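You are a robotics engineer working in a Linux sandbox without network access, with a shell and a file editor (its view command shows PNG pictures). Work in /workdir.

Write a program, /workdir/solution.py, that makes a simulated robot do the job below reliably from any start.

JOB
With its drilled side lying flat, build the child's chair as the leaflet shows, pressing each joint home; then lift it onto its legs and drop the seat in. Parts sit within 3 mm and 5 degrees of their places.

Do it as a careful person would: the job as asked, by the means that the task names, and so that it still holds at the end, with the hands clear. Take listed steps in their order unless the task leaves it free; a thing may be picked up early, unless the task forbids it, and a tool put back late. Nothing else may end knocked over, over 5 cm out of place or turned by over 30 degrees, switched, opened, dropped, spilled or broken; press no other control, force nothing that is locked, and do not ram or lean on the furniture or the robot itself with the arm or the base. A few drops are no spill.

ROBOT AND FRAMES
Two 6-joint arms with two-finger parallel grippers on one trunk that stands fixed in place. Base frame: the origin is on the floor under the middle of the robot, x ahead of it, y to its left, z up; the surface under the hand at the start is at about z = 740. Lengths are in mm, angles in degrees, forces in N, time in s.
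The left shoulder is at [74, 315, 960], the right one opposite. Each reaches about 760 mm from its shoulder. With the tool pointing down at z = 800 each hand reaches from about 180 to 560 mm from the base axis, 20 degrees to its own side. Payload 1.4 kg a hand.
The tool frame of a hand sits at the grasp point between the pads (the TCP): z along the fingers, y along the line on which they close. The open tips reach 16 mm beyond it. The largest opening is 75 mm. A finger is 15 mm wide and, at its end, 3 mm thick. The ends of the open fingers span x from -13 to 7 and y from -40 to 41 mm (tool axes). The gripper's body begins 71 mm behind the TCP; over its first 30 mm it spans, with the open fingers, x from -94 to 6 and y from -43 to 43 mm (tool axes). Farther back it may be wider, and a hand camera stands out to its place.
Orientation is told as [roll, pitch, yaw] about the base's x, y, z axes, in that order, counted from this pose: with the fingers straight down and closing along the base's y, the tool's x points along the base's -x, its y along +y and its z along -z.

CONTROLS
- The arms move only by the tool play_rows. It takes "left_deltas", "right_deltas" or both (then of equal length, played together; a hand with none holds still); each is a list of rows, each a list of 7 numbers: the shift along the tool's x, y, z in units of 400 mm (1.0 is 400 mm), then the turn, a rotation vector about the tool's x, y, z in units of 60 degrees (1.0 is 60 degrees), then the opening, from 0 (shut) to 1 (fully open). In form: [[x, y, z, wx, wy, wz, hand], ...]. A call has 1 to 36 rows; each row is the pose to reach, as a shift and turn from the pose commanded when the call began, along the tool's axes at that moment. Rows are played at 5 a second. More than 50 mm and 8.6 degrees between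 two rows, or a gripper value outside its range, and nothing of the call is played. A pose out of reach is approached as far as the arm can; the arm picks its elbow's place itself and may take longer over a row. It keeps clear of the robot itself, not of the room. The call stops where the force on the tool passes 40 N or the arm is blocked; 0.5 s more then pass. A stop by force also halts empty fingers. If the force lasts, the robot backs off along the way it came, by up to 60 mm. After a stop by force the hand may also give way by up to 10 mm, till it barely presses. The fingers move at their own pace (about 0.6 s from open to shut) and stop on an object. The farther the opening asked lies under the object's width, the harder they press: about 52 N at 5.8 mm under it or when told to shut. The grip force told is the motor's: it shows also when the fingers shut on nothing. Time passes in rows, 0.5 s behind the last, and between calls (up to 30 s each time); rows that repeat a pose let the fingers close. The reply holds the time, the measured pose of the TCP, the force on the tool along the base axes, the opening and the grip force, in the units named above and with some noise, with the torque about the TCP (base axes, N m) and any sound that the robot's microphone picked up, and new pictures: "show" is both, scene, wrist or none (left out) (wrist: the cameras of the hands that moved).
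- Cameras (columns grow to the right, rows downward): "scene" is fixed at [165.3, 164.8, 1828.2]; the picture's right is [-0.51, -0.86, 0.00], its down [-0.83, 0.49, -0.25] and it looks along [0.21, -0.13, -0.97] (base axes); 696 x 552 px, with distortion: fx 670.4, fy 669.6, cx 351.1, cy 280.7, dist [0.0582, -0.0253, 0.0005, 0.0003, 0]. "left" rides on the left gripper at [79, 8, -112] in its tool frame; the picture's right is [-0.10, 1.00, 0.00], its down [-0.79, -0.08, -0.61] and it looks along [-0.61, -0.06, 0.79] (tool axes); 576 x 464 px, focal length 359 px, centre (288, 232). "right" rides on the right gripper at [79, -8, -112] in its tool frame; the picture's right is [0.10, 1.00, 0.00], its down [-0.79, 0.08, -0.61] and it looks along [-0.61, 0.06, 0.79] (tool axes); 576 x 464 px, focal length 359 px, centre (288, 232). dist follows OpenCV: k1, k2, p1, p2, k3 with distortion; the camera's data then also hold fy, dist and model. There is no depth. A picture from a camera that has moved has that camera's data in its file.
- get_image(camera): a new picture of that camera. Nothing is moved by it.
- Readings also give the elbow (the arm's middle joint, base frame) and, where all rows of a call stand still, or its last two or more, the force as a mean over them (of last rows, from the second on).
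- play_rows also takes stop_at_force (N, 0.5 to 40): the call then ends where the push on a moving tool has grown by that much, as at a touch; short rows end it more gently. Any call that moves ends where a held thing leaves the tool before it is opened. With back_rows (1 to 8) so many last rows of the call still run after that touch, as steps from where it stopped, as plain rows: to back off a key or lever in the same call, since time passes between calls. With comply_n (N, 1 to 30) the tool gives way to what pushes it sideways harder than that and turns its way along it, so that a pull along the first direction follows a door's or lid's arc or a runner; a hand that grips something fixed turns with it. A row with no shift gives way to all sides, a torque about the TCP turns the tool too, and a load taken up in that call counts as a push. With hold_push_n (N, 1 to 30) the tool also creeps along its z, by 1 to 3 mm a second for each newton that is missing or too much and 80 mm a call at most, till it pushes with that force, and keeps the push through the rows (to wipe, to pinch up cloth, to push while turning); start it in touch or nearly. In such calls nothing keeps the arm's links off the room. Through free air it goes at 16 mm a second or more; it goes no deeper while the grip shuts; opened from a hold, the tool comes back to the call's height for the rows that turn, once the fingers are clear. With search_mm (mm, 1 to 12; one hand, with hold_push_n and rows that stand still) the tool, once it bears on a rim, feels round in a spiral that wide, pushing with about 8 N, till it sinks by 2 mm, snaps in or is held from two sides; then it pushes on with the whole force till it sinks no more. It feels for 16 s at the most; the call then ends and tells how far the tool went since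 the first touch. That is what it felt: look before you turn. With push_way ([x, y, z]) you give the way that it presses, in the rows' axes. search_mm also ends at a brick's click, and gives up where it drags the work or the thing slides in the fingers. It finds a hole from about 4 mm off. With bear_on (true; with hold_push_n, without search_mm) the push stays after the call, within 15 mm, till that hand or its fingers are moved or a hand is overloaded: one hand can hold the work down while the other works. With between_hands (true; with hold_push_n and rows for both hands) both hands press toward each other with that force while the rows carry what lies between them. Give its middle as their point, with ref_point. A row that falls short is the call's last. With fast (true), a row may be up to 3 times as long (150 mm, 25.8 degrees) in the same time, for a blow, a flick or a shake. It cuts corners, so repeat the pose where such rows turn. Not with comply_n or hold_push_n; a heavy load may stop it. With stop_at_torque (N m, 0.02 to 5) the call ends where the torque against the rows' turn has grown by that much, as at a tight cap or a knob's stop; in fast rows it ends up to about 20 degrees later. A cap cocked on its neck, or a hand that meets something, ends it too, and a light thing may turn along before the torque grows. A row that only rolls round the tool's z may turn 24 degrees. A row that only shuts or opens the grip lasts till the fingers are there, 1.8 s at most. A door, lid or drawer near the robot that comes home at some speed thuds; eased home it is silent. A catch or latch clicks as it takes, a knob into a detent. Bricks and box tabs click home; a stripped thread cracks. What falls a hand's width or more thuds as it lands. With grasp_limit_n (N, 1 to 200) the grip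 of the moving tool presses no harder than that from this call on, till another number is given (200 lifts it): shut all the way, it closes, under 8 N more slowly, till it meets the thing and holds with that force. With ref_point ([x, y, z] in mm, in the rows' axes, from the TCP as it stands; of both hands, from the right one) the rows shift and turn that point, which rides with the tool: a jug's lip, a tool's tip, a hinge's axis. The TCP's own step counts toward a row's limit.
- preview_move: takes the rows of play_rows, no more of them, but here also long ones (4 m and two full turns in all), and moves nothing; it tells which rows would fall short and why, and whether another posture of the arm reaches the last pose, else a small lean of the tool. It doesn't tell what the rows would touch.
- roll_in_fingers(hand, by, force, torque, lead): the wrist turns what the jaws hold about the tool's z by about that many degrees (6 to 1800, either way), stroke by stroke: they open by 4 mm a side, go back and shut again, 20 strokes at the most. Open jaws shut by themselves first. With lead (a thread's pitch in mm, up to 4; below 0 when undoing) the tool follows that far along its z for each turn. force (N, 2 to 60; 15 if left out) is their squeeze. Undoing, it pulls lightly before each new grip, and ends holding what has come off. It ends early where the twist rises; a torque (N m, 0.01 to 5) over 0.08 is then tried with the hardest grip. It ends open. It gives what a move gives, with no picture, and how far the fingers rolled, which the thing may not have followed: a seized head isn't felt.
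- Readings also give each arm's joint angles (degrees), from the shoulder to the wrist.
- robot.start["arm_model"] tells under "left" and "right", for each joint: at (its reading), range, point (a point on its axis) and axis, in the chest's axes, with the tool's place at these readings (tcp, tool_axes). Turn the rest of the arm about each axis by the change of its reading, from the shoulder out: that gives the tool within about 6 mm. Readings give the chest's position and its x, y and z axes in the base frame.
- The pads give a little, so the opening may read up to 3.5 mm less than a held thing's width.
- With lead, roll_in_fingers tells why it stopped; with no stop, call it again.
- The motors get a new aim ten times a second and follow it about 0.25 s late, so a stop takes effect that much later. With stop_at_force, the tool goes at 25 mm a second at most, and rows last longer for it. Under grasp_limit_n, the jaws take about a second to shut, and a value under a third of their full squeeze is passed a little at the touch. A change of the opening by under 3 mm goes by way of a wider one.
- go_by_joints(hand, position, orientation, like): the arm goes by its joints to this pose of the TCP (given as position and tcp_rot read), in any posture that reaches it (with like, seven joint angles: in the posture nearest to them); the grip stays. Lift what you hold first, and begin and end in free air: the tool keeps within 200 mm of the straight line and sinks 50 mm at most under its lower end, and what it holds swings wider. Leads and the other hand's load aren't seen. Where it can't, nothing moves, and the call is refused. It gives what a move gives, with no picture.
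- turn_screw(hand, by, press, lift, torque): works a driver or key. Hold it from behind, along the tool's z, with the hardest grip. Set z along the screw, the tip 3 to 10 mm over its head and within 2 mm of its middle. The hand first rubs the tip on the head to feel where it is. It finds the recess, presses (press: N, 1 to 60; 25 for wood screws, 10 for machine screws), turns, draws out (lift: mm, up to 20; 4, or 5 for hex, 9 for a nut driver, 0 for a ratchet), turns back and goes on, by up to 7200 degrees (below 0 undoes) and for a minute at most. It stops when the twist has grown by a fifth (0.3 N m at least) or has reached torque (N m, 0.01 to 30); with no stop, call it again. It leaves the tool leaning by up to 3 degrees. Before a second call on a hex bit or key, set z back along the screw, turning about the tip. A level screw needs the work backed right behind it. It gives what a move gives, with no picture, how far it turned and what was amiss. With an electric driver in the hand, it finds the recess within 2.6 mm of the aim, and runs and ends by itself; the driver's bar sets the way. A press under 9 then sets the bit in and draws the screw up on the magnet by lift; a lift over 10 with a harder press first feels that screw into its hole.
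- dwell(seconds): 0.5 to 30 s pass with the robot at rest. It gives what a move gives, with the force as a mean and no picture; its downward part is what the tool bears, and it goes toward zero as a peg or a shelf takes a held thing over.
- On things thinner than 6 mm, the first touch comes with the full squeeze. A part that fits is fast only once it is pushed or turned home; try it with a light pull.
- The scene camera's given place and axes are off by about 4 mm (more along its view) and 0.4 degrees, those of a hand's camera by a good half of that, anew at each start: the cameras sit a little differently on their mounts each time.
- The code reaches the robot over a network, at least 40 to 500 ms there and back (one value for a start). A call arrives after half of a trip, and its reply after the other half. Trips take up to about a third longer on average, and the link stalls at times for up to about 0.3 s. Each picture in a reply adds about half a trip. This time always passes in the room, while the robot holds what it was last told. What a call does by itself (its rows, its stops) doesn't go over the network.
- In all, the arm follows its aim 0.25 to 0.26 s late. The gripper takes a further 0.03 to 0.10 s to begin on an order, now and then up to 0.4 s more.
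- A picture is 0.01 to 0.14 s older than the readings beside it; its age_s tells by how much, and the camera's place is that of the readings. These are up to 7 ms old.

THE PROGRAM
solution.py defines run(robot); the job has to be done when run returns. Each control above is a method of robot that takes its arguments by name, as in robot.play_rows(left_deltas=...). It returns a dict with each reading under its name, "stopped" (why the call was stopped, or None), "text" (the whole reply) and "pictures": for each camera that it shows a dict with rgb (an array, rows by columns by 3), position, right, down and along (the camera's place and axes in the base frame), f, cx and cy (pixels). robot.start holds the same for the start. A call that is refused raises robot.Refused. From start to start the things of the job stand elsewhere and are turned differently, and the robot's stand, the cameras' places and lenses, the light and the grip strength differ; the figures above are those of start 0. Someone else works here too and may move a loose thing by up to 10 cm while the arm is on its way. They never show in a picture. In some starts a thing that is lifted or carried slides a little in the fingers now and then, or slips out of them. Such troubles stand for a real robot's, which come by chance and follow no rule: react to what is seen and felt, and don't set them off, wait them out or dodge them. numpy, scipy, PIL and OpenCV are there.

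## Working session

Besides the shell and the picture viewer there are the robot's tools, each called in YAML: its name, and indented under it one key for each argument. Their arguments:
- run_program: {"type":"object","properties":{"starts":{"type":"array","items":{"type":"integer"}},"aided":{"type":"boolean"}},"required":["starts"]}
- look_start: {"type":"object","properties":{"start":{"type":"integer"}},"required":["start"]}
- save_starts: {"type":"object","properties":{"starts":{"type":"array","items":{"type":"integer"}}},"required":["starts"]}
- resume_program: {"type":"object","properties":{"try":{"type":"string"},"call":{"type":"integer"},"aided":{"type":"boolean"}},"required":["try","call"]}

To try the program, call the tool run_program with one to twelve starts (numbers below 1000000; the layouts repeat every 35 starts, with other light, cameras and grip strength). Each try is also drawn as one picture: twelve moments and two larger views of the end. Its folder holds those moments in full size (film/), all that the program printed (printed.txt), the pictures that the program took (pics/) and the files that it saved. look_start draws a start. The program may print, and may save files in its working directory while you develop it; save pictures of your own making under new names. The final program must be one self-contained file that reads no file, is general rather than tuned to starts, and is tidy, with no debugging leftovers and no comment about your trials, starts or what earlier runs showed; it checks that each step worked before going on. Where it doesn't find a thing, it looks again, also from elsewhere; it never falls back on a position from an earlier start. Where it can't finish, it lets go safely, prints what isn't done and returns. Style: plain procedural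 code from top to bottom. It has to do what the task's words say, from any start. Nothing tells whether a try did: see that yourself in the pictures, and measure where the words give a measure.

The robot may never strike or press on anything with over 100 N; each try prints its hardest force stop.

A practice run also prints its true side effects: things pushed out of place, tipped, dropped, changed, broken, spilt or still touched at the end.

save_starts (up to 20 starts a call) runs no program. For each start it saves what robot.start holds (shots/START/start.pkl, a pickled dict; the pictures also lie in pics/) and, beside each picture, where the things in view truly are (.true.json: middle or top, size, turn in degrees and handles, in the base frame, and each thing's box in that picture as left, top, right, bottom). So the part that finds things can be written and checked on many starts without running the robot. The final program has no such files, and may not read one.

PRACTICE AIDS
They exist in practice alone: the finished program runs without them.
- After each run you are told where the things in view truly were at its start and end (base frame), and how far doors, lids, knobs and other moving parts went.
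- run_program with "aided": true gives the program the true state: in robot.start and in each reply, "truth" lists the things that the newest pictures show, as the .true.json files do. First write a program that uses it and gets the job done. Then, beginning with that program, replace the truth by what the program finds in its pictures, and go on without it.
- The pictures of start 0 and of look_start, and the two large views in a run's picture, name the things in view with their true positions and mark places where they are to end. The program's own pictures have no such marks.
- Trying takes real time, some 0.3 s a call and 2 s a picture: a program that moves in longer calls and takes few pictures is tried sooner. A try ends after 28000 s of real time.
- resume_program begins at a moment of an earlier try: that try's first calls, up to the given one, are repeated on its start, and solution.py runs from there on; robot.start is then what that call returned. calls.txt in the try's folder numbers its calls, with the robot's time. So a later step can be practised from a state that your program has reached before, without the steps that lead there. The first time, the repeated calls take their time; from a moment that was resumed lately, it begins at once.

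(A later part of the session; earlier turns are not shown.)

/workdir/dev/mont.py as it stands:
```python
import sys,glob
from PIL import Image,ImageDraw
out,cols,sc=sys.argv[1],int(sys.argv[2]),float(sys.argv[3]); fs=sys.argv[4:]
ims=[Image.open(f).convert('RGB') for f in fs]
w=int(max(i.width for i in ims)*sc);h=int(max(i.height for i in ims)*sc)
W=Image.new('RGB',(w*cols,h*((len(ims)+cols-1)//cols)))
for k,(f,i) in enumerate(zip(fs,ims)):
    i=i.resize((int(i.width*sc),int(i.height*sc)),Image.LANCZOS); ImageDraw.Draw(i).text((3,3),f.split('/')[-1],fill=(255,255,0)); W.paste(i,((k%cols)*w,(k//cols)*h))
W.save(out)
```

run_program:
  starts: [0,5,24,16]
  aided: true

```text
start 0: the program ran to its end; ended at 523 s after 176 calls; force stops 0; side effects: none; picture: runs/019_start0/film.png
truly, at the start (base frame, mm): left side frame middle [422.0, 3.0, 749.0], turned -87.0 degrees; chair dowel middle [449.0, 378.0, 765.0], turned -90.0 degrees; chair dowel middle [449.0, 346.0, 765.0], turned -90.0 degrees; chair dowel middle [449.0, 314.0, 765.0], turned -90.0 degrees; chair dowel middle [449.0, 282.0, 765.0], turned -90.0 degrees; chair dowel middle [494.0, 378.0, 765.0], turned -90.0 degrees; chair dowel middle [494.0, 346.0, 765.0], turned -90.0 degrees; chair dowel middle [494.0, 314.0, 765.0], turned -90.0 degrees; chair dowel middle [494.0, 282.0, 765.0], turned -90.0 degrees; chair dowel middle [539.0, 378.0, 765.0], turned -90.0 degrees; chair dowel middle [539.0, 346.0, 765.0], turned -90.0 degrees; chair dowel middle [539.0, 314.0, 765.0], turned -90.0 degrees; chair dowel middle [539.0, 282.0, 765.0], turned -90.0 degrees; drop-in seat middle [575.0, -280.0, 797.0], turned -90.0 degrees; pine seat rail middle [303.0, -159.0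, 758.0], turned -93.0 degrees; pine seat rail middle [302.0, -206.0, 758.0], turned -87.0 degrees
truly, at the end (base frame, mm): left side frame middle [378.0, -10.0, 749.0], turned -90.0 degrees; chair dowel middle [263.0, -106.0, 764.0], turned -165.0 degrees; chair dowel middle [463.0, -107.0, 764.0], turned -135.0 degrees; chair dowel middle [546.0, -107.0, 764.0], turned -135.0 degrees; chair dowel middle [494.0, 378.0, 765.0], turned -90.0 degrees; chair dowel middle [494.0, 346.0, 765.0], turned -90.0 degrees; chair dowel middle [264.0, 86.0, 764.0], turned -165.0 degrees; chair dowel middle [539.0, 378.0, 765.0], turned -90.0 degrees; chair dowel middle [539.0, 346.0, 765.0], turned -90.0 degrees; chair dowel middle [539.0, 314.0, 765.0], turned -90.0 degrees; chair dowel middle [539.0, 282.0, 765.0], turned -90.0 degrees; drop-in seat middle [575.0, -280.0, 797.0], turned -90.0 degrees; pine seat rail middle [350.0, -106.0, 868.0], turned 90.0 degrees; pine seat rail middle [351.0, 86.0, 868.0], turned -91.0 degrees; thin stretcher middle [337.0, -553.0, 749.0], turned 112.0 degrees; thin stretcher middle [338.0, -304.0, 749.0], turned -92.0 degrees
~~~~~~^^^^^^^^^^^^^^^^^^^^^^^^
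  File "solution.py", line 1560, in lay_handier
    carry(robot, *min(layings, key=lambda pair: apart(pair[1], then["poses"][1])[0]))
    ~~~~~^^^^^^^^^^^^^^^^^^^^^^^^^^^^^^^^^^^^^^^^^^^^^^^^^^^^^^^^^^^^^^^^^^^^^^^^^^^^
  File "solution.py", line 1411, in carry
    set_down(robot, hand, T)
    ~~~~~~~~^^^^^^^^^^^^^^^^
  File "solution.py", line 1405, in set_down
    raise Mishap(f"{name} is not where it was laid")
<run_path>.Mishap: rail 2 is not where it was laid

start 5: the program ran to its end; ended at 664 s after 222 calls; force stops 0; side effects: none; picture: runs/019_start5/film.png
truly, at the start (base frame, mm): left side frame middle [383.0, -93.0, 749.0], turned -84.0 degrees; chair dowel middle [449.0, 278.0, 765.0], turned -90.0 degrees; chair dowel middle [449.0, 246.0, 765.0], turned -90.0 degrees; chair dowel middle [449.0, 214.0, 765.0], turned -90.0 degrees; chair dowel middle [449.0, 182.0, 765.0], turned -90.0 degrees; chair dowel middle [494.0, 278.0, 765.0], turned -90.0 degrees; chair dowel middle [494.0, 246.0, 765.0], turned -90.0 degrees; chair dowel middle [494.0, 214.0, 765.0], turned -90.0 degrees; chair dowel middle [494.0, 182.0, 765.0], turned -90.0 degrees; chair dowel middle [539.0, 278.0, 765.0], turned -90.0 degrees; chair dowel middle [539.0, 246.0, 765.0], turned -90.0 degrees; chair dowel middle [539.0, 214.0, 765.0], turned -90.0 degrees; chair dowel middle [539.0, 182.0, 765.0], turned -90.0 degrees; drop-in seat middle [575.0, -380.0, 797.0], turned -90.0 degrees; pine seat rail middle [314.0, -254.0, 758.0], turned -90.0 degrees; pine seat rail middle [301.0, -298.0, 758.0], turned -94.0 degrees
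truly, at the end (base frame, mm): left side frame middle [424.0, -113.0, 749.0], turned -90.0 degrees; chair dowel middle [310.0, -210.0, 764.0], turned -150.0 degrees; chair dowel middle [510.0, -209.0, 764.0], turned -135.0 degrees; chair dowel middle [593.0, -208.0, 764.0], turned -150.0 degrees; chair dowel middle [494.0, 278.0, 765.0], turned -90.0 degrees; chair dowel middle [494.0, 246.0, 765.0], turned -90.0 degrees; chair dowel middle [539.0, 278.0, 765.0], turned -90.0 degrees; chair dowel middle [539.0, 246.0, 765.0], turned -90.0 degrees; chair dowel middle [539.0, 214.0, 765.0], turned -90.0 degrees; chair dowel middle [539.0, 182.0, 765.0], turned -90.0 degrees; drop-in seat middle [575.0, -380.0, 797.0], turned -90.0 degrees; pine seat rail middle [397.0, -209.0, 868.0], turned 90.0 degrees; pine seat rail middle [396.0, -17.0, 868.0], turned 91.0 degrees; thin stretcher middle [309.0, -18.0, 868.0], turned 90.0 degrees; thin stretcher middle [394.0, -413.0, 749.0], turned -86.0 degrees; wide back rail middle [301.0, -457.0, 764.0], turned -90.0 degrees
d(robot))
         ~~~~^^^^^^^^^^^^^^^
  File "solution.py", line 1682, in main
    for k in (0,1,2,3,5,4): fit_rail(robot,k); checkpoint('rail')
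                            ~~~~~~~~^^^^^^^^^
  File "solution.py", line 1608, in fit_rail
    stand_rail(robot, k)
    ~~~~~~~~~~^^^^^^^^^^
  File "solution.py", line 1573, in stand_rail
    hand = grasp(robot, plan)
  File "solution.py", line 1305, in grasp
    raise Mishap(f"{name} is not where it was")
<run_path>.Mishap: rail 3 is not where it was

start 24: the program ran to its end; ended at 83 s after 14 calls; force stops 0; side effects: chair left is still touched; picture: runs/019_start24/film.png
truly, at the start (base frame, mm): left side frame middle [373.0, -1.0, 749.0], turned 94.0 degrees; chair dowel middle [449.0, 378.0, 765.0], turned -90.0 degrees; chair dowel middle [449.0, 346.0, 765.0], turned -90.0 degrees; chair dowel middle [449.0, 314.0, 765.0], turned -90.0 degrees; chair dowel middle [449.0, 282.0, 765.0], turned -90.0 degrees; chair dowel middle [494.0, 378.0, 765.0], turned -90.0 degrees; chair dowel middle [494.0, 346.0, 765.0], turned -90.0 degrees; chair dowel middle [494.0, 314.0, 765.0], turned -90.0 degrees; chair dowel middle [494.0, 282.0, 765.0], turned -90.0 degrees; chair dowel middle [539.0, 378.0, 765.0], turned -90.0 degrees; chair dowel middle [539.0, 346.0, 765.0], turned -90.0 degrees; chair dowel middle [539.0, 314.0, 765.0], turned -90.0 degrees; chair dowel middle [539.0, 282.0, 765.0], turned -90.0 degrees; drop-in seat middle [575.0, -280.0, 797.0], turned -90.0 degrees; pine seat rail middle [315.0, -164.0, 758.0], turned -93.0 degrees; pine seat rail middle [288.0, -209.0, 758.0], turned -93.0 degrees
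truly, at the end (base frame, mm): left side frame middle [373.0, -1.0, 749.0], turned 94.0 degrees; chair dowel middle [449.0, 378.0, 765.0], turned -90.0 degrees; chair dowel middle [494.0, 378.0, 765.0], turned -90.0 degrees; chair dowel middle [494.0, 346.0, 765.0], turned -90.0 degrees; chair dowel middle [494.0, 314.0, 765.0], turned -90.0 degrees; chair dowel middle [539.0, 378.0, 765.0], turned -90.0 degrees; chair dowel middle [539.0, 346.0, 765.0], turned -90.0 degrees; chair dowel middle [539.0, 314.0, 765.0], turned -90.0 degrees; chair dowel middle [539.0, 282.0, 765.0], turned -90.0 degrees; drop-in seat middle [575.0, -280.0, 797.0], turned -90.0 degrees; pine seat rail middle [315.0, -164.0, 758.0], turned -93.0 degrees; pine seat rail middle [288.0, -209.0, 758.0], turned -93.0 degrees; thin stretcher middle [304.0, -261.0, 749.0], turned -88.0 degrees; thin stretcher middle [301.0, -308.0, 749.0], turned -86.0 degrees; wide back rail middle [314.0, -350.0, 764.0], turned -90.0 degrees; wide back rail middle [318.0, -432.0, 764.0], turned -99.0 degrees
bot))
         ~~~~^^^^^^^^^^^^^^^
  File "solution.py", line 1679, in main
    lay_out_side(robot); checkpoint('laid')
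    ~~~~~~~~~~~~^^^^^^^
  File "solution.py", line 1443, in lay_out_side
    carry(robot, plan, plan["poses"][1])
    ~~~~~^^^^^^^^^^^^^^^^^^^^^^^^^^^^^^^
  File "solution.py", line 1409, in carry
    hand = grasp(robot, plan)
  File "solution.py", line 1311, in grasp
    raise Mishap(f"the fingers do not get round {name}")
<run_path>.Mishap: the fingers do not get round lower

start 16: the program ran to its end; ended at 945 s after 323 calls; force stops 0; side effects: none; picture: runs/019_start16/film.png
truly, at the start (base frame, mm): left side frame middle [492.0, 56.0, 749.0], turned -92.0 degrees; chair dowel middle [549.0, 428.0, 765.0], turned -90.0 degrees; chair dowel middle [549.0, 396.0, 765.0], turned -90.0 degrees; chair dowel middle [549.0, 364.0, 765.0], turned -90.0 degrees; chair dowel middle [549.0, 332.0, 765.0], turned -90.0 degrees; chair dowel middle [594.0, 428.0, 765.0], turned -90.0 degrees; chair dowel middle [594.0, 396.0, 765.0], turned -90.0 degrees; chair dowel middle [594.0, 364.0, 765.0], turned -90.0 degrees; chair dowel middle [594.0, 332.0, 765.0], turned -90.0 degrees; chair dowel middle [639.0, 428.0, 765.0], turned -90.0 degrees; chair dowel middle [639.0, 396.0, 765.0], turned -90.0 degrees; chair dowel middle [639.0, 364.0, 765.0], turned -90.0 degrees; chair dowel middle [639.0, 332.0, 765.0], turned -90.0 degrees; drop-in seat middle [675.0, -230.0, 797.0], turned -90.0 degrees; pine seat rail middle [416.0, -108.0, 758.0], turned -91.0 degrees; pine seat rail middle [414.0, -153.0, 758.0], turned -90.0 degrees
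truly, at the end (base frame, mm): left side frame middle [399.0, 116.0, 749.0], turned -112.0 degrees; chair dowel middle [594.0, 428.0, 765.0], turned -90.0 degrees; chair dowel middle [594.0, 396.0, 765.0], turned -90.0 degrees; chair dowel middle [639.0, 428.0, 765.0], turned -90.0 degrees; chair dowel middle [639.0, 396.0, 765.0], turned -90.0 degrees; chair dowel middle [639.0, 364.0, 765.0], turned -90.0 degrees; chair dowel middle [639.0, 332.0, 765.0], turned -90.0 degrees; drop-in seat middle [675.0, -230.0, 797.0], turned -90.0 degrees; pine seat rail middle [337.0, 38.0, 868.0], turned 68.0 degrees; pine seat rail middle [409.0, 216.0, 868.0], turned 69.0 degrees; thin stretcher middle [256.0, 70.0, 868.0], turned 68.0 degrees; thin stretcher middle [328.0, 248.0, 868.0], turned -112.0 degrees; wide back rail middle [519.0, -35.0, 868.0], turned 98.0 degrees; wide back rail middle [466.0, -164.0, 764.0], turned -166.0 degrees; right side frame middle [511.0, 364.0, 749.0], turned -109.0 degrees
obot))
         ~~~~^^^^^^^^^^^^^^^
  File "solution.py", line 1682, in main
    for k in (0,1,2,3,5,4): fit_rail(robot,k); checkpoint('rail')
                            ~~~~~~~~^^^^^^^^^
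  File "solution.py", line 1609, in fit_rail
    square_rail(robot, k)
    ~~~~~~~~~~~^^^^^^^^^^
  File "solution.py", line 1588, in square_rail
    hand = grasp(robot, plan)
  File "solution.py", line 1303, in grasp
    raise Mishap(f"{name} is not where it was")
<run_path>.Mishap: rail 4 is not where it was
```

```bash
cd /workdir; for s in 0 5 24 16; do echo == $s; grep -n "" runs/019_start$s/notes.txt | grep -B14 Traceback | cut -c1-260; done
```

```text
== 0
309:[485s c165] CHECKPOINT rail
310:[485s c165] plan rail 2 right 1.01 [1. 0. 0.] [-11.   0.   0.] [-39.  48.  89.  42.  -1. -66.] [  7.  28. 126.  25.  -1.  13.]
311:[496s c166]   view 96 right 8 seat:0.12 rail 3:0.63
312:[499s c167] ease right [ 0.11  0.72 -0.2 ] [ 0.04  0.17 -0.2   0.13 -0.06 -0.01] bias [ 0.04 -0.2   0.24 -0.27  0.03 -0.16] F [ 1.1  0.  -1. ]
313:[499s c167]   view 97 right 8 seat:0.25
314:[502s c168] ease right [ 0.68 -0.18  0.63] [-0.08 -0.2   0.02 -0.08  0.11 -0.13] bias [ 0.07 -0.12  0.23 -0.24 -0.02 -0.11] F [ 3.4  0.3 -1.4]
315:[504s c169] grasped rail 2 16.8 |-
316:[506s c170]   view 98 right 8 seat:0.00 rail 2:1.00 rail 3:0.64
317:[506s c170] lifted |- [ 324.68 -256.9   802.15] [ 0.6  0.5 -2.3] (array([-0.1 ,  0.08, 11.55]), np.float64(0.384912))
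318:[514s c172] ease right [-2.47 -2.71 15.07] [ 0.38 -1.72 -0.36  1.72  2.13  0.5 ] bias [-0.19  1.09  0.48 -1.45 -1.51 -0.46] F [ 4.  -1.3  5.9]
319:[514s c172]   view 99 right 3 rail 2:0.98
320:[517s c173] ease right [-1.4  -1.98 23.98] [ 0.31 -2.63 -1.07  3.58  1.78  0.67] bias [-0.19  1.09  0.48 -1.45 -1.51 -0.46] F [ 1.3  2.5 13.6]
321:[520s c174] ease right [-0.77  0.6   2.1 ] [ 0.13 -0.32  0.07  0.31  0.15  0.24] bias [ 0.07 -0.12  0.23 -0.24 -0.02 -0.11] F [-0.9  1.5  0.3]
322:[523s c176]   view 100 right 4 rail 2:0.19
323:[523s c176] Traceback (most recent call last):
== 5
366:[640s c214] ease right [-0.21  0.08  0.11] [ 0.02 -0.   -0.01  0.02  0.12  0.01] bias [-0.11 -0.09  0.33 -0.43 -0.05 -0.3 ] F [-1.1 -1.9 -1.6]
367:[641s c215] grasped rail 2 17.0 |-
368:[643s c216] ease right [ 0.27 -0.06  1.04] [-0.01 -0.06 -0.14  0.06  0.11 -0.26] bias [-0.11 -0.09  0.33 -0.43 -0.05 -0.3 ] F [0.6 2.7 1.9]
369:[643s c216]   view 123 right 15 rail 2:1.00
370:[643s c216] twisted [0.06 0.01 0.87 0.01 0.04 0.2 ] |- |lower T[424, -113, 749] y-90 t0 d[ -9.  -10.8   0. ]
371:[646s c217]    >> heard: snap
372:[646s c217] press 12 [-0.05  1.52 12.55] [299.02 -29.07 968.53]
373:[651s c220]   view 124 right 15 
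374:[651s c220] squared 0.99 [-0.02  0.07  0.01 -0.01 -0.    0.1 ] |- |lower T[424, -113, 749] y-90 t0 d[ -9.4 -11.    0.1]
375:[651s c220] CHECKPOINT rail
376:[651s c220] plan rail 3 right 1.2 [ 0.82  0.   -0.57] [-11.   0. -60.] [-21.  32. 146.  10. -54.  82.] [-20.  24. 139. -17. -12. -17.]
377:[660s c221]   view 125 right 7 rail 4:0.03
378:[664s c222] ease right [-0.68  0.11  0.33] [-0.13 -0.2   0.18 -0.   -0.02 -0.18] bias [-0.    0.08  0.19 -0.43 -0.03 -0.15] F [ 0.1  0.6 -0.3]
379:[664s c222]   view 126 right 7 rail 4:0.43 rail 5:0.51 rail 3:0.01
380:[664s c222] Traceback (most recent call last):
== 24
43:[34s c8]     cand rail 2 [ 301.37 -263.41  749.  ] 1.88 1.33 12799.07 0.81
44:[34s c8]     cand rail 2 [ 299.86 -311.32  749.  ] 4.65 1.31 12579.84 0.79
45:[34s c8]     cand rail 3 [ 301.52 -311.23  749.  ] 4.64 1.31 12576.64 0.78
46:[34s c8] plugs 0.0 0.97
47:[34s c8] tray [np.float64(0.6259918530033255), np.float64(0.26776393443992513)]
48:[34s c8] edge 148.0 [(858, -620), (858, -550), (858, -480), (858, -410), (858, -340), (858, -270), (858, -200), (632, -130), (628, -60), (626, 10), (626, 80), (642, 150), (618, 220), (618, 290), (858, 360), (858, 430)]
49:[34s c8] CHECKPOINT surveyed
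50:[34s c8] plan lower left 2.58 [ 0.17 -0.   -0.98] [-45.74 -96.    10.85] [-25.  59.  70.  59.   6. -30.] [-63.  53.  82.  41.  -8. 108.]
51:[72s c10]   view 18 left 3 
52:[75s c11] ease left [-0.1   1.11 -0.45] [ 0.01  0.06  0.05  0.05 -0.    0.03] bias [-0.01 -0.04 -0.04 -0.04  0.   -0.02] F [-1.8  1.1 -0.2]
53:[75s c11]   view 19 left 3 
54:[79s c12] ease left [ 2.37  0.88 12.15] [ 0.17 -1.24 -0.66  1.57  0.13  0.07] bias [-0.08  0.45  0.23 -0.67 -0.05 -0.05] F [-0.7  2.1  5. ]
55:[81s c13] ease left [ 2.13  0.28 11.75] [ 0.28 -1.08 -0.8   1.66  0.38  0.18] bias [-0.19  0.88  0.55 -1.33 -0.21 -0.12] F [1.6 1.3 6.7]
56:[83s c14] ease left [ 1.84  0.31 10.94] [ 0.34 -1.09 -0.59  1.42  0.45  0.33] bias [-0.33  1.32  0.78 -1.9  -0.38 -0.26] F [-5.1  4.4  7.5]
57:[83s c14] Traceback (most recent call last):
== 16
519:[922s c314] ease right [ 0.55  0.18 -2.17] [ 0.    0.41 -0.29  0.14  0.14  0.19] bias [ 0.03 -0.08 -1.55 -0.81 -0.36 -0.31] F [-0.5 -1.4 -0.7]
520:[922s c314]   view 179 right 7 lower:0.03 upper:0.06 rail 4:0.62 rail 5:0.54 rail 0:0.00 rail 1:0.01
521:[922s c315]   view 180 left 7 lower:0.16 rail 4:0.96 rail 1:0.01 rail 3:0.00 dowel 1:0.00
522:[922s c315] look [-0.36  0.48 27.94] [0.66 1.73 0.4 ] 0.96 0.16 |- |lower T[399, 116, 749] y-112 t0 d[-43.4 -51.4   0.2]
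523:[926s c316] ease right [-1.98 -0.69 -1.2 ] [-0.04 -0.23  0.68 -0.3   0.11 -0.08] bias [ 0.03 -0.08 -1.55 -0.81 -0.36 -0.31] F [-0.4  0.7 -0.7]
524:[926s c316] entered [-2.05 -0.96 12.8 ] |-
525:[929s c317] ease right [-0.87 -0.74  0.26] [-0.12 -0.28  0.64 -0.59 -0.2  -0.12] bias [ 0.03 -0.08 -1.55 -0.81 -0.36 -0.31] F [ 3.6  0.2 -0.7]
526:[929s c317] entered [-0.34 -0.19 -1.74] |-
527:[931s c318] ease right [-1.51  4.24 -0.68] [ 0.42 -0.01  1.41 -2.73 -1.48  1.94] bias [ 0.8   0.94 -1.09 -2.23 -0.96  1.35] F [ 4.7 -0.1  2. ]
528:[935s c320]   view 181 right 7 seat:0.00 lower:0.02 upper:0.05 rail 4:0.13 rail 0:0.00 rail 1:0.00
529:[935s c321]   view 182 left 6 lower:0.13 rail 1:0.00 rail 3:0.00
530:[935s c321] placed 0.79 [ 0.07  0.34 -0.01  0.07 -0.02 -4.7 ] |- |lower T[399, 116, 749] y-112 t0 d[-46.7 -54.    0.2]
531:[935s c321] plan rail 4 left 0.58 [-0.5   0.   -0.87] [  0.   0. 102.] [-38.  38.  58.  59.  23.  36.] [-45.  39.  56.  61. -18. -43.]
532:[945s c323]   view 183 left 4 rail 4:0.04 rail 1:0.03
533:[945s c323] Traceback (most recent call last):
```

```bash
cd /workdir; python3 dev/mont.py v/m.png 2 0.8 runs/019_start0/v098_right.jpg runs/019_start0/v099_right.jpg runs/019_start0/v100_right.jpg runs/019_start24/v019_left.jpg; python3 dev/mont.py v/m2.png 2 0.8 runs/019_start5/v125_right.jpg runs/019_start5/v126_right.jpg; grep -E "lower T" runs/019_start16/notes.txt | sed -E 's/^(\[[^]]*\] [a-z]*).*\|lower/\1/' | awk '{k=$4 $5 $6 $7} k!=p{print} {p=k}'
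```

```text
[82s c14] grasped T[491, 56, 749] y-92 t0 d[-0.  -0.1 -0. ]
[84s c15] lifted T[491, 56, 791] y-92 t0 d[-0.4 -0.7  1.4] [462.07  34.95 802.37] [10.1 -6.8 -2.7] (array([ -1.57, -15.98,   9.72]), np.float64(2.3426923680000007))
[118s c28] look T[380, 57, 749] y-90 t0 d[-0.7  0.6 -0. ]
[138s c36] look T[385, 55, 749] y-90 t0 d[-5.6  2.5 -0.1]
[159s c45] placed T[383, 56, 749] y-90 t0 d[-0.2  0.2 -0. ]
[195s c59] placed T[383, 57, 749] y-90 t0 d[-0.5  0.1 -0.1]
[272s c88] placed T[383, 59, 749] y-90 t0 d[-0.9  0.3 -0.2]
[308s c102] placed T[383, 58, 749] y-90 t0 d[-0.5  0.6  0. ]
[401s c139] placed T[383, 59, 749] y-90 t0 d[-0.2  0.1  0. ]
[427s c145] twisted T[383, 60, 749] y-90 t0 d[-0.4  0.3  0. ]
[435s c149] squared T[382, 59, 749] y-90 t0 d[-0.   0.1  0. ]
[582s c203] placed T[381, 60, 749] y-90 t0 d[ 0.1  0.5 -0. ]
[616s c213] squared T[381, 61, 749] y-89 t0 d[-0.3  0.2  0.1]
[682s c236] placed T[381, 61, 749] y-90 t0 d[-1.2 -0.   0.1]
[811s c279] placed T[380, 62, 749] y-90 t0 d[0.9 0.6 0.1]
[838s c287] twisted T[426, 126, 751] y-115 t1 d[-45.5 -63.8  -2. ]
[841s c288] twisted T[429, 129, 749] y-115 t0 d[-48.3 -66.6   0. ]
[843s c289] twisted T[430, 129, 749] y-116 t0 d[-49.2 -66.6   0. ]
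[863s c297] squared T[432, 131, 749] y-116 t0 d[-58.  -64.8   0.1]
[909s c309] look T[398, 116, 749] y-112 t0 d[-24.  -49.8   0.1]
[914s c311] look T[399, 116, 749] y-112 t0 d[-40.8 -52.9   0.2]
```

View /workdir/v/m.png

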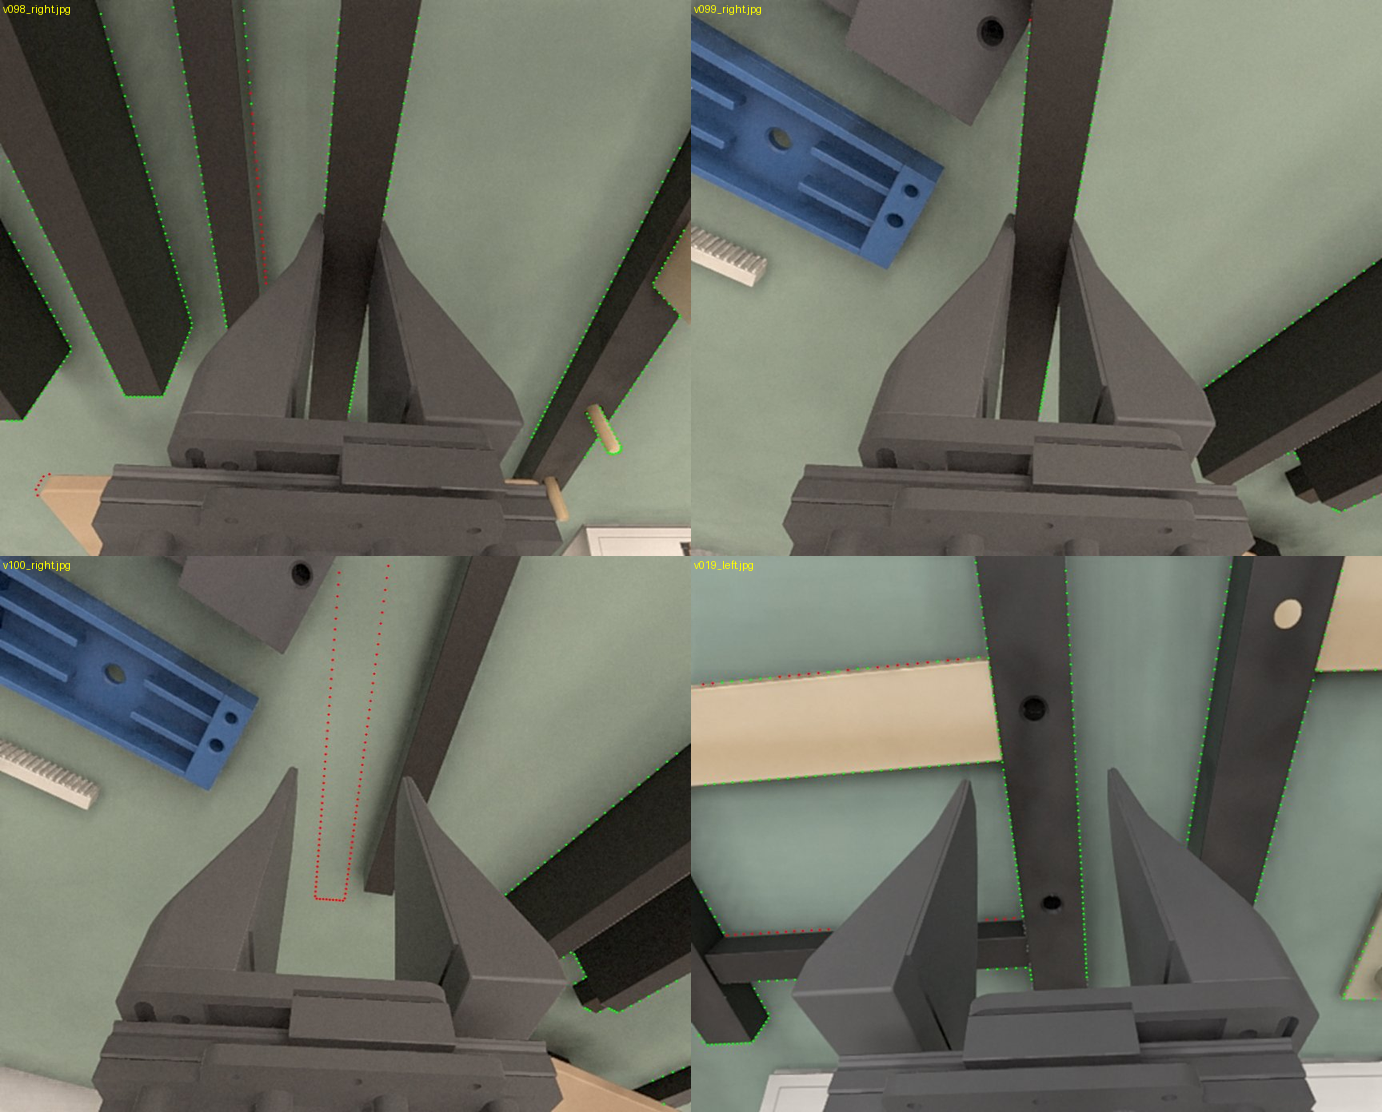

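View /workdir/v/m2.png

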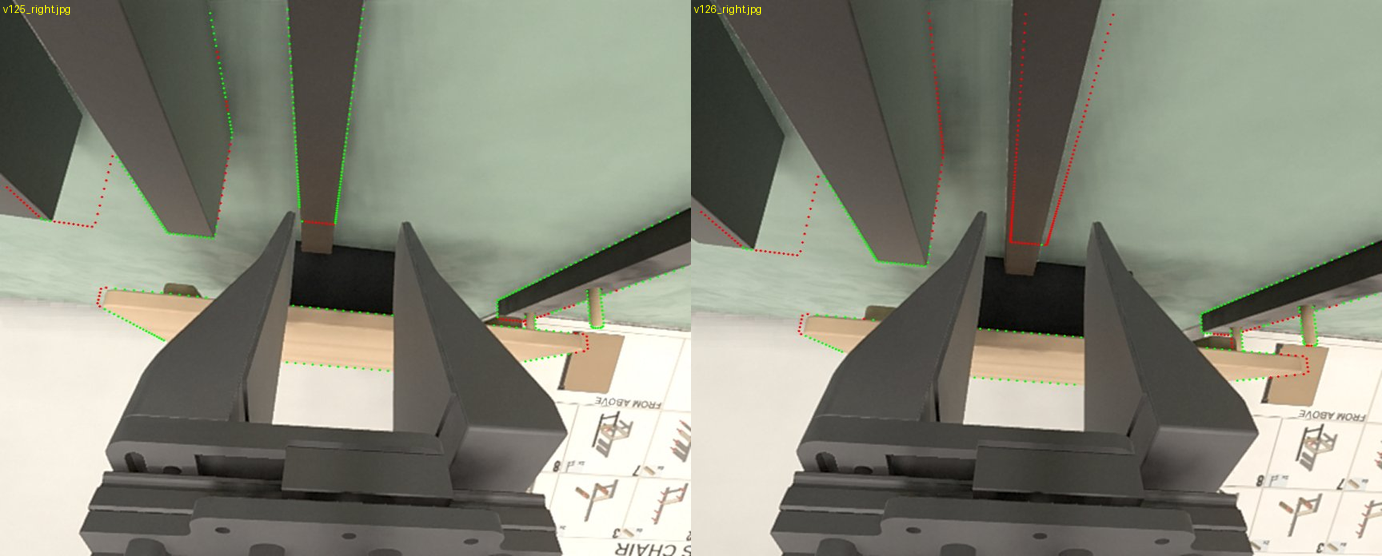

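```bash
cd /workdir; sed -n '/^\[7[5-9][0-9]s/,/^\[870s/p' runs/019_start16/notes.txt | cut -c1-230 | head -60; grep -E "cand rail|rail [345]:" runs/019_start5/notes.txt | cut -c1-200 | head -50
```

```text
[750s c255] ease right [0.29 1.72 0.38] [ 0.37 -0.13  0.07 -0.11  0.03  0.3 ] bias [-0.16  0.11  0.03 -0.18 -0.06 -0.18] F [-2.4 -0.6 -0.2]
[750s c255]   view 147 right 2 rail 5:1.00
[753s c256] ease right [-0.32 -1.31  0.48] [-0.21 -0.08 -0.07  0.24  0.12 -0.36] bias [-0.16  0.11  0.03 -0.18 -0.06 -0.18] F [ 0.4 -0.1  0.3]
[755s c257] ease right [-0.78 -0.13 -0.34] [ 0.03  0.08 -0.04  0.17  0.12 -0.15] bias [ 0.1   0.02  0.07 -0.26 -0.04  0.04] F [ 0.4  0.4 -1.5]
[758s c259]   view 148 right 2 
[758s c259] plan rail 5 right 0.76 [ 0.97  0.   -0.26] [0. 0. 0.] [ 28.  38. 116. -48.  -2.  -1.] [ 26.  35. 119.  35.  14. -66.]
[766s c260]   view 149 right 2 
[769s c261] ease right [-0.01  0.53 -1.16] [ 0.02  0.08  0.15 -0.31 -0.13 -0.19] bias [ 0.08 -0.05 -0.05 -0.01  0.06  0.19] F [ 2.3  2.4 -1. ]
[769s c261]   view 150 right 1 
[772s c262] ease right [-1.29 -1.15  0.92] [-0.07 -0.28  0.31  0.09  0.11  0.2 ] bias [ 0.11  0.07 -0.17 -0.05  0.02  0.11] F [-1.4 -1.7 -0.2]
[774s c263] grasped rail 5 17.4 |-
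[776s c264]   view 151 right 1 rail 5:1.00
[776s c264] lifted |- [ 345.18 -246.85  813.29] [ 0.6 -0.3 -1.3] (array([-1.23, -1.28,  0.71]), np.float64(1.026432))
[784s c265]   view 152 right 1 rail 5:1.00
[790s c266]   view 153 right 1 rail 5:1.00
[790s c267]   view 154 left 6 rail 5:0.94 dowel 0:0.61
[790s c267] look [ 1.04  0.55 52.4 ] [0.39 0.73 0.37] 0.94 1.0 |- |lower T[381, 61, 749] y-90 t0 d[-0.   1.1  0.1]
[794s c268] ease right [0.47 0.62 2.29] [ 0.09 -0.16 -0.09 -0.06  0.06 -0.01] bias [ 0.05  0.18 -0.1  -0.01 -0.03  0.11] F [ 1.7  0.  -1.9]
[794s c268]   view 155 right 2 rail 5:1.00
[794s c269]   view 156 left 6 rail 5:0.88
[794s c269] look [ 0.79  1.21 31.91] [0.32 0.58 0.32] 0.88 1.0 |- |lower T[381, 61, 749] y-90 t0 d[-0.   1.1  0.1]
[796s c270] ease right [1.07 0.47 0.71] [-0.03  0.06 -0.39  0.38 -0.08  0.2 ] bias [ 0.07  0.13  0.17 -0.27  0.03 -0.03] F [-2.  -0.2 -1.7]
[796s c270]   view 157 right 2 rail 5:1.00
[796s c271]   view 158 left 6 rail 5:0.91
[796s c271] look [ 0.64  0.8  30.7 ] [0.28 0.51 0.3 ] 0.91 1.0 |- |lower T[381, 61, 749] y-90 t0 d[0.  1.1 0.1]
[799s c272] ease right [-0.22 -1.48  0.57] [-0.2  -0.17  0.34 -0.33 -0.25 -0.02] bias [ 0.21  0.25 -0.06 -0.04  0.21 -0.02] F [-2.6 -0.3 -1.3]
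[799s c272]   view 159 right 2 rail 5:0.98
[799s c273]   view 160 left 6 rail 5:0.93
[799s c273] look [-0.11 -0.8  30.73] [0.26 0.47 0.29] 0.93 1.0 |- |lower T[381, 61, 749] y-90 t0 d[0.  1.1 0.1]
[803s c274] ease right [ 0.44  0.07 -0.77] [ 0.02  0.22 -0.05 -0.28  0.   -0.07] bias [ 0.21  0.25 -0.06 -0.04  0.21 -0.02] F [ 0.5 -0.1 -1. ]
[803s c274] entered [ 0.66  0.05 13.23] |-
[805s c275]    >> heard: snap
[805s c275] ease right [0.41 0.95 1.35] [ 0.16 -0.04 -0.13 -0.02  0.24  0.11] bias [ 0.21  0.25 -0.06 -0.04  0.21 -0.02] F [ 2.2  1.3 -1.6]
[805s c275] entered [ 0.69  1.19 -0.65] |-
[808s c276] ease right [-0.2  -1.48 -0.19] [-0.1  -0.13  0.2   0.03  0.13 -0.01] bias [ 0.11  0.07 -0.17 -0.05  0.02  0.11] F [ 3.5  2.  -2. ]
[811s c278]   view 161 right 8 upper:0.25
[811s c279]   view 162 left 5 
[811s c279] placed 0.95 [-0.09 -0.39  0.28  0.02 -0.01 -0.39] |- |lower T[380, 62, 749] y-90 t0 d[0.9 0.6 0.1]
[811s c279] plan rail 5 right 0.52 [ 0.64  0.   -0.77] [  0.   0. 102.] [28. 41. 57. 43. -1. -2.] [32. 46. 47. 52. 21. 25.]
[822s c281]   view 163 right 10 
[825s c282] ease right [-1.22  0.78 -0.32] [ 0.12 -0.12  0.23 -0.03 -0.03  0.05] bias [ 0.01  0.17 -0.36 -0.02  0.05  0.07] F [-1.2 -0.9 -1.9]
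[825s c282]   view 164 right 10 
[829s c283] ease right [ 1.25 -0.5   2.55] [-0.14  0.03 -0.49  0.21 -0.08  0.02] bias [ 0.07  0.16 -0.16 -0.11  0.08  0.06] F [-6.4 -2.4 -3.6]
[831s c284] ease right [1.91 2.25 3.11] [ 0.18  0.5  -1.37  0.5   0.22  0.08] bias [-0.01 -0.04  0.39 -0.31 -0.01  0.03] F [9.9 4.9 3.6]
[833s c285] ease right [-1.02 -0.45 -3.22] [ 0.02 -0.04  0.65 -0.28  0.08  0.1 ] bias [-0.02 -0.03  0.13 -0.2  -0.04 -0.01] F [-0.3 -0.3 -1.3]
[834s c286] grasped rail 5 17.2 |-
[838s c287] ease right [-7.31  2.11  0.92] [ 0.21 -0.56  0.24  1.08 -1.94 -2.51] bias [-0.02 -0.03  0.13 -0.2  -0.04 -0.01] F [ 1.6 -0.3  2.3]
[838s c287]   view 165 right 3 upper:0.08 rail 5:0.76
[838s c287] twisted [-12.66   1.13  -0.16  -0.53   2.8    3.33] |- |lower T[426, 126, 751] y-115 t1 d[-45.5 -63.8  -2. ]
[841s c288] ease right [-8.18  1.12 -0.66] [ 0.01 -0.91  1.07  0.77 -2.51 -2.14] bias [-0.02 -0.03  0.13 -0.2  -0.04 -0.01] F [3.7 3.  3.4]
[841s c288]   view 166 right 3 upper:0.08 rail 5:0.84
[841s c288] twisted [-11.98   1.87  -1.18  -0.07   1.94   3.11] |- |lower T[429, 129, 749] y-115 t0 d[-48.3 -66.6   0. ]
[843s c289] ease right [-7.46  1.64 -1.37] [ 0.06 -0.51  0.5   1.03 -2.32 -1.95] bias [-0.02 -0.03  0.13 -0.2  -0.04 -0.01] F [-4.5 -3.5 -0.2]
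[843s c289]   view 167 right 3 upper:0.08 rail 5:0.91
[843s c289] twisted [-10.89   2.22  -1.6   -0.13   1.82   2.92] |- |lower T[430, 129, 749] y-116 t0 d[-49.2 -66.6   0. ]
[846s c290] press 12 [-3.13 -2.06 11.03] [539.61 -29.16 965.24]
[852s c292] press 20 [-0.97 -1.29 19.05] [538.12 -29.63 962.69]
[858s c294]    >> stopped in row 16 (right hand): the arm was blocked; the commanded pose is now the measured one
[858s c294] press 28 [ 0.64 -0.24 25.97] [541.49 -27.96 967.48]
[863s c297]   view 168 right 3 upper:0.11
[33s c8]     cand rail 4 [ 287.54 -466.46  764.  ] -0.64 1.13 20229.23 0.65
[33s c8]     cand rail 4 [ 288.94 -517.16  764.  ] 174.95 1.11 20975.37 0.81
[33s c8]     cand rail 4 [136.18 124.02 764.  ] 90.28 0.8 2249.68 0.7
[33s c8]     cand rail 5 [ 287.64 -466.24  764.  ] -0.68 1.14 20343.47 0.65
[33s c8]     cand rail 0 [ 303.62 -262.88  758.  ] -0.26 1.17 17621.62 0.85
[33s c8]     cand rail 0 [ 290.48 -306.73  758.  ] 176.15 1.16 18941.02 0.94
[33s c8]     cand rail 1 [ 303.72 -262.76  758.  ] -0.37 1.17 17296.9 0.83
[33s c8]     cand rail 2 [ 329.49 -409.74  749.  ] 3.0 1.38 15513.0 0.67
[33s c8]     cand rail 2 [ 292.83 -362.    749.  ] 1.74 1.3 16227.99 0.78
[33s c8]     cand rail 3 [ 329.95 -409.56  749.  ] 3.28 1.38 15608.75 0.67
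[201s c59]   view 42 left 10 seat:0.60 rail 4:0.63 dowel 2:1.00
[270s c86]   view 54 left 9 rail 4:0.64 dowel 4:1.00
[273s c87]   view 55 left 9 rail 4:0.55 dowel 4:0.97
[285s c93]   view 56 left 10 rail 4:0.67
[317s c106]   view 62 left 10 rail 4:0.69
[350s c114]   view 66 right 4 rail 4:0.00 rail 0:1.00
[358s c118]   view 67 right 5 rail 4:0.00
[367s c119]   view 68 right 2 rail 4:0.00
[370s c120]   view 69 right 2 rail 4:0.00
[377s c123]   view 70 right 3 rail 4:0.19 rail 5:0.00 rail 0:1.00
[473s c156]   view 89 left 9 rail 4:0.00 rail 1:1.00
[476s c158]   view 91 left 9 rail 4:0.00 rail 1:0.97
[478s c160]   view 93 left 9 rail 4:0.00 rail 1:0.89
[489s c166]   view 95 left 8 rail 4:0.14
[539s c177]   view 100 right 8 seat:0.54 rail 4:0.00 rail 3:0.56
[542s c178]   view 101 right 6 rail 4:0.00 rail 3:0.70
[548s c181]   view 102 right 8 rail 4:0.00 rail 2:1.00
[556s c183]   view 103 right 3 rail 4:0.00 rail 2:0.88
[564s c187]   view 104 right 4 rail 4:0.00
[573s c188]   view 105 right 3 rail 4:0.39
[576s c189]   view 106 right 2 rail 4:0.00
[583s c192]   view 107 right 2 rail 4:0.02 rail 2:1.00
[602s c196]   view 110 left 13 rail 4:0.62 rail 2:1.00
[606s c198]   view 112 left 13 rail 4:0.50 rail 2:0.99
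[608s c200]   view 114 left 13 rail 4:0.56 rail 2:1.00
[611s c202]   view 116 left 13 rail 4:0.50 rail 2:1.00
[613s c204]   view 118 left 13 rail 4:0.50 rail 2:1.00
[624s c210]   view 120 left 12 rail 4:0.62
[660s c221]   view 125 right 7 rail 4:0.03
[664s c222]   view 126 right 7 rail 4:0.43 rail 5:0.51 rail 3:0.01
```

View /workdir/runs/019_start16/film.png

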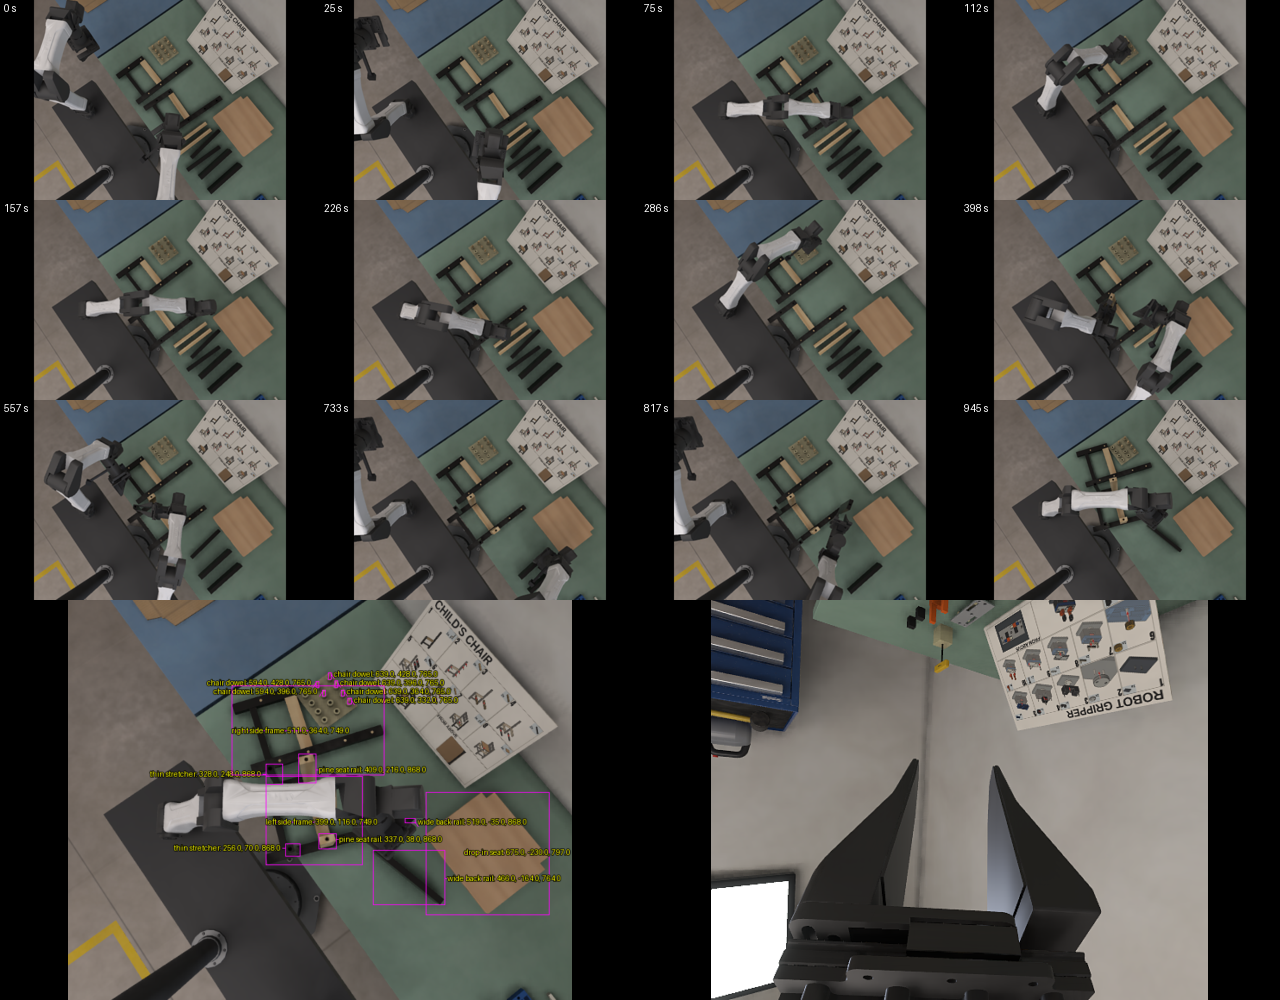

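```bash
cd /workdir; for s in 0 5 16; do echo == $s; grep -E -A1 "snap|plan rail" runs/019_start$s/notes.txt | grep -v -E "view|^--" | cut -c1-170; done; ls runs/019_start5/pics | head -40 | tr '\n' ' '; ls runs/019_start5 | grep -v jpg | tr '\n' ' '
```

```text
== 0
[315s c105] plan rail 0 right 1.57 [ 0.82  0.   -0.57] [ -2.   0. -60.] [ 34.  71.  57.  65. -55.  73.] [ 21.  18. 150. -23.  10.  17.]
[362s c122] plan rail 0 left 0.36 [-0.34  0.   -0.94] [  0.   0. 102.] [-36.  10.  95.  53.   3.   7.] [-38.  12.  93.  57. -12. -38.]
[386s c129]    >> heard: snap
[386s c129] press 12 [-0.41  0.89  9.87] [351.45  84.96 967.92]
[391s c132] plan rail 1 right 1.85 [ 0.82  0.   -0.57] [ -2.   0. -60.] [  6.  36. 135.  -1. -56. 102.] [ 30.  21. 144. -17.  17.  30.]
[445s c153] plan rail 1 right 0.51 [ 0.34  0.   -0.94] [  0.   0. 102.] [ 32.  10.  94.  62. -18. -54.] [35.  8. 97. 56. 10. 36.]
[480s c162]    >> heard: snap
[480s c162] press 12 [ 0.88  0.9  12.03] [ 349.96 -107.65  968.68]
[485s c165] plan rail 2 right 1.01 [1. 0. 0.] [-11.   0.   0.] [-39.  48.  89.  42.  -1. -66.] [  7.  28. 126.  25.  -1.  13.]
== 5
[317s c106] plan rail 0 right 0.99 [1. 0. 0.] [-2.  0.  0.] [-37.  51.  83.  45.   1. -60.] [  0.  24. 132.  23.   1.   6.]
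[358s c118] plan rail 0 right 0.78 [ 0.82  0.   -0.57] [-2.  0. 30.] [ 52.  16. 118.   3.  41.  39.] [-65.  49. 102.  28. -34.  93.]
[409s c137] plan rail 0 right 0.28 [ 0.34  0.   -0.94] [  0.   0. 102.] [42. 31. 66. 66. 14. 44.] [42. 30. 67. 66. 14. 43.]
[438s c145]    >> heard: snap
[438s c145] press 12 [ 2.1   1.61 12.74] [386.5  -28.7  967.23]
[443s c148] plan rail 1 right 1.88 [ 0.82  0.   -0.57] [ -2.   0. -60.] [-13.  38. 129.  10. -54.  96.] [ 11.  18. 150. -24.   7.  12.]
[489s c166] plan rail 1 right 0.48 [ 0.34  0.   -0.94] [  0.   0. 102.] [ 13.  12.  93.  65. -17. -59.] [16.  7. 99. 53.  6. 18.]
[522s c173]    >> heard: snap
[522s c173] press 12 [-0.28 -0.2   9.98] [ 385.85 -221.69  967.77]
[527s c176] plan rail 2 right 1.01 [1. 0. 0.] [-11.   0.   0.] [-47.  37. 109.  33.   2. -64.] [-10.  25. 130.  23.   1.  -9.]
[564s c187] plan rail 2 right 0.8 [ 0.82  0.   -0.57] [-11.   0.  60.] [ 67.   4. 123.  22.  49.  56.] [-85.  45. 111.  33. -32.  75.]
[624s c210] plan rail 2 right 0.2 [ 0.34  0.   -0.94] [  0.   0. 102.] [51. 16. 87. 63. 16. 52.] [51. 16. 87. 62. 16. 52.]
[646s c217]    >> heard: snap
[646s c217] press 12 [-0.05  1.52 12.55] [299.02 -29.07 968.53]
[651s c220] plan rail 3 right 1.2 [ 0.82  0.   -0.57] [-11.   0. -60.] [-21.  32. 146.  10. -54.  82.] [-20.  24. 139. -17. -12. -17.]
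== 16
[347s c117] plan rail 0 left 0.89 [ 0.71  0.   -0.71] [-2.  0.  0.] [-54.  15. 136.  21. -42.  96.] [-59.  63.  65.  23. -35. -53.]
[401s c139] plan rail 0 left 0.27 [ 0.17  0.   -0.98] [  0.   0. 102.] [-23.  10.  94.  68.  -5. -54.] [-24.  11.  94.  64.  -1. -26.]
[430s c146]    >> heard: snap
[430s c146] press 12 [-0.24  0.87 10.27] [352.02 155.44 967.71]
[435s c149] plan rail 1 left 0.82 [ 0.71  0.   -0.71] [-2.  0.  0.] [-69.  37. 100.  35. -41.  96.] [-57.  54.  83.  11. -33. -49.]
[485s c168] plan rail 1 right 0.26 [ 0.34  0.   -0.94] [  0.   0. 102.] [42. 21. 82. 61.  9. 24.] [43. 22. 80. 65. 14. 39.]
[516s c176]    >> heard: snap
[516s c176] press 12 [-0.27 -0.05 11.09] [353.23 -37.57 968.39]
[521s c179] plan rail 2 right 2.53 [ 0.97  0.   -0.26] [-11.   0.  60.] [ 44.  60.  65.  63. -75.  82.] [ 10.  22. 135.  10.   4.  10.]
[582s c203] plan rail 2 left 0.27 [-0.17  0.   -0.98] [  0.   0. 102.] [-35.  -6. 111.  63.   5.   8.] [-32.  -6. 111.  64.  -2. -35.]
[611s c210]    >> heard: snap
[611s c210] press 12 [-1.83  1.62  8.42] [264.95 156.83 968.4 ]
[616s c213] plan rail 3 right 0.96 [ 0.71  0.   -0.71] [-11.   0.  60.] [ 79.  16. 117.  51.  45. -87.] [ 19.  26. 148. -37.   9.   8.]
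[682s c236] plan rail 3 left 0.29 [ 0.34  0.   -0.94] [  0.   0. 102.] [-60.  19.  84.  61. -11. -46.] [-60.  21.  81.  66. -14. -62.]
[710s c243]    >> heard: snap
[710s c243] press 12 [-0.63  1.94  9.6 ] [265.47 -34.02 967.34]
[715s c246] plan rail 5 right 0.41 [1. 0. 0.] [0. 0. 0.] [  3.  27. 127.  28.   1.  90.] [-0. 46. 91. 45.  1. -6.]
[758s c259] plan rail 5 right 0.76 [ 0.97  0.   -0.26] [0. 0. 0.] [ 28.  38. 116. -48.  -2.  -1.] [ 26.  35. 119.  35.  14. -66.]
[805s c275]    >> heard: snap
[805s c275] ease right [0.41 0.95 1.35] [ 0.16 -0.04 -0.13 -0.02  0.24  0.11] bias [ 0.21  0.25 -0.06 -0.04  0.21 -0.02] F [ 2.2  1.3 -1.6]
[811s c279] plan rail 5 right 0.52 [ 0.64  0.   -0.77] [  0.   0. 102.] [28. 41. 57. 43. -1. -2.] [32. 46. 47. 52. 21. 25.]
[863s c297] plan rail 4 right 0.85 [ 0.82  0.   -0.57] [0. 0. 0.] [ 15.  57.  71.  56. -54.  87.] [-17.  28. 131. -11. -10. -18.]
[935s c321] plan rail 4 left 0.58 [-0.5   0.   -0.87] [  0.   0. 102.] [-38.  38.  58.  59.  23.  36.] [-45.  39.  56.  61. -18. -43.]
000_left.json 000_left.png 000_right.json 000_right.png 000_scene.json 000_scene.png 001_left.json 001_left.png 001_right.json 001_right.png 001_scene.json 001_scene.png 002_left.json 002_left.png 002_right.json 002_right.png 002_scene.json 002_scene.png 003_left.json 003_left.png 003_right.json 003_right.png 003_scene.json 003_scene.png 004_left.json 004_left.png 004_right.json 004_right.png 004_scene.json 004_scene.png 005_left.json 005_left.png 005_right.json 005_right.png 005_scene.json 005_scene.png 006_left.json 006_left.png 006_right.json 006_right.png calls.txt film film.png log.pkl notes.txt pics printed.txt solution.py state0008.pkl state0020.pkl state0106.pkl state0148.pkl state0176.pkl state0220.pkl state0222.pkl survey.pkl 
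```

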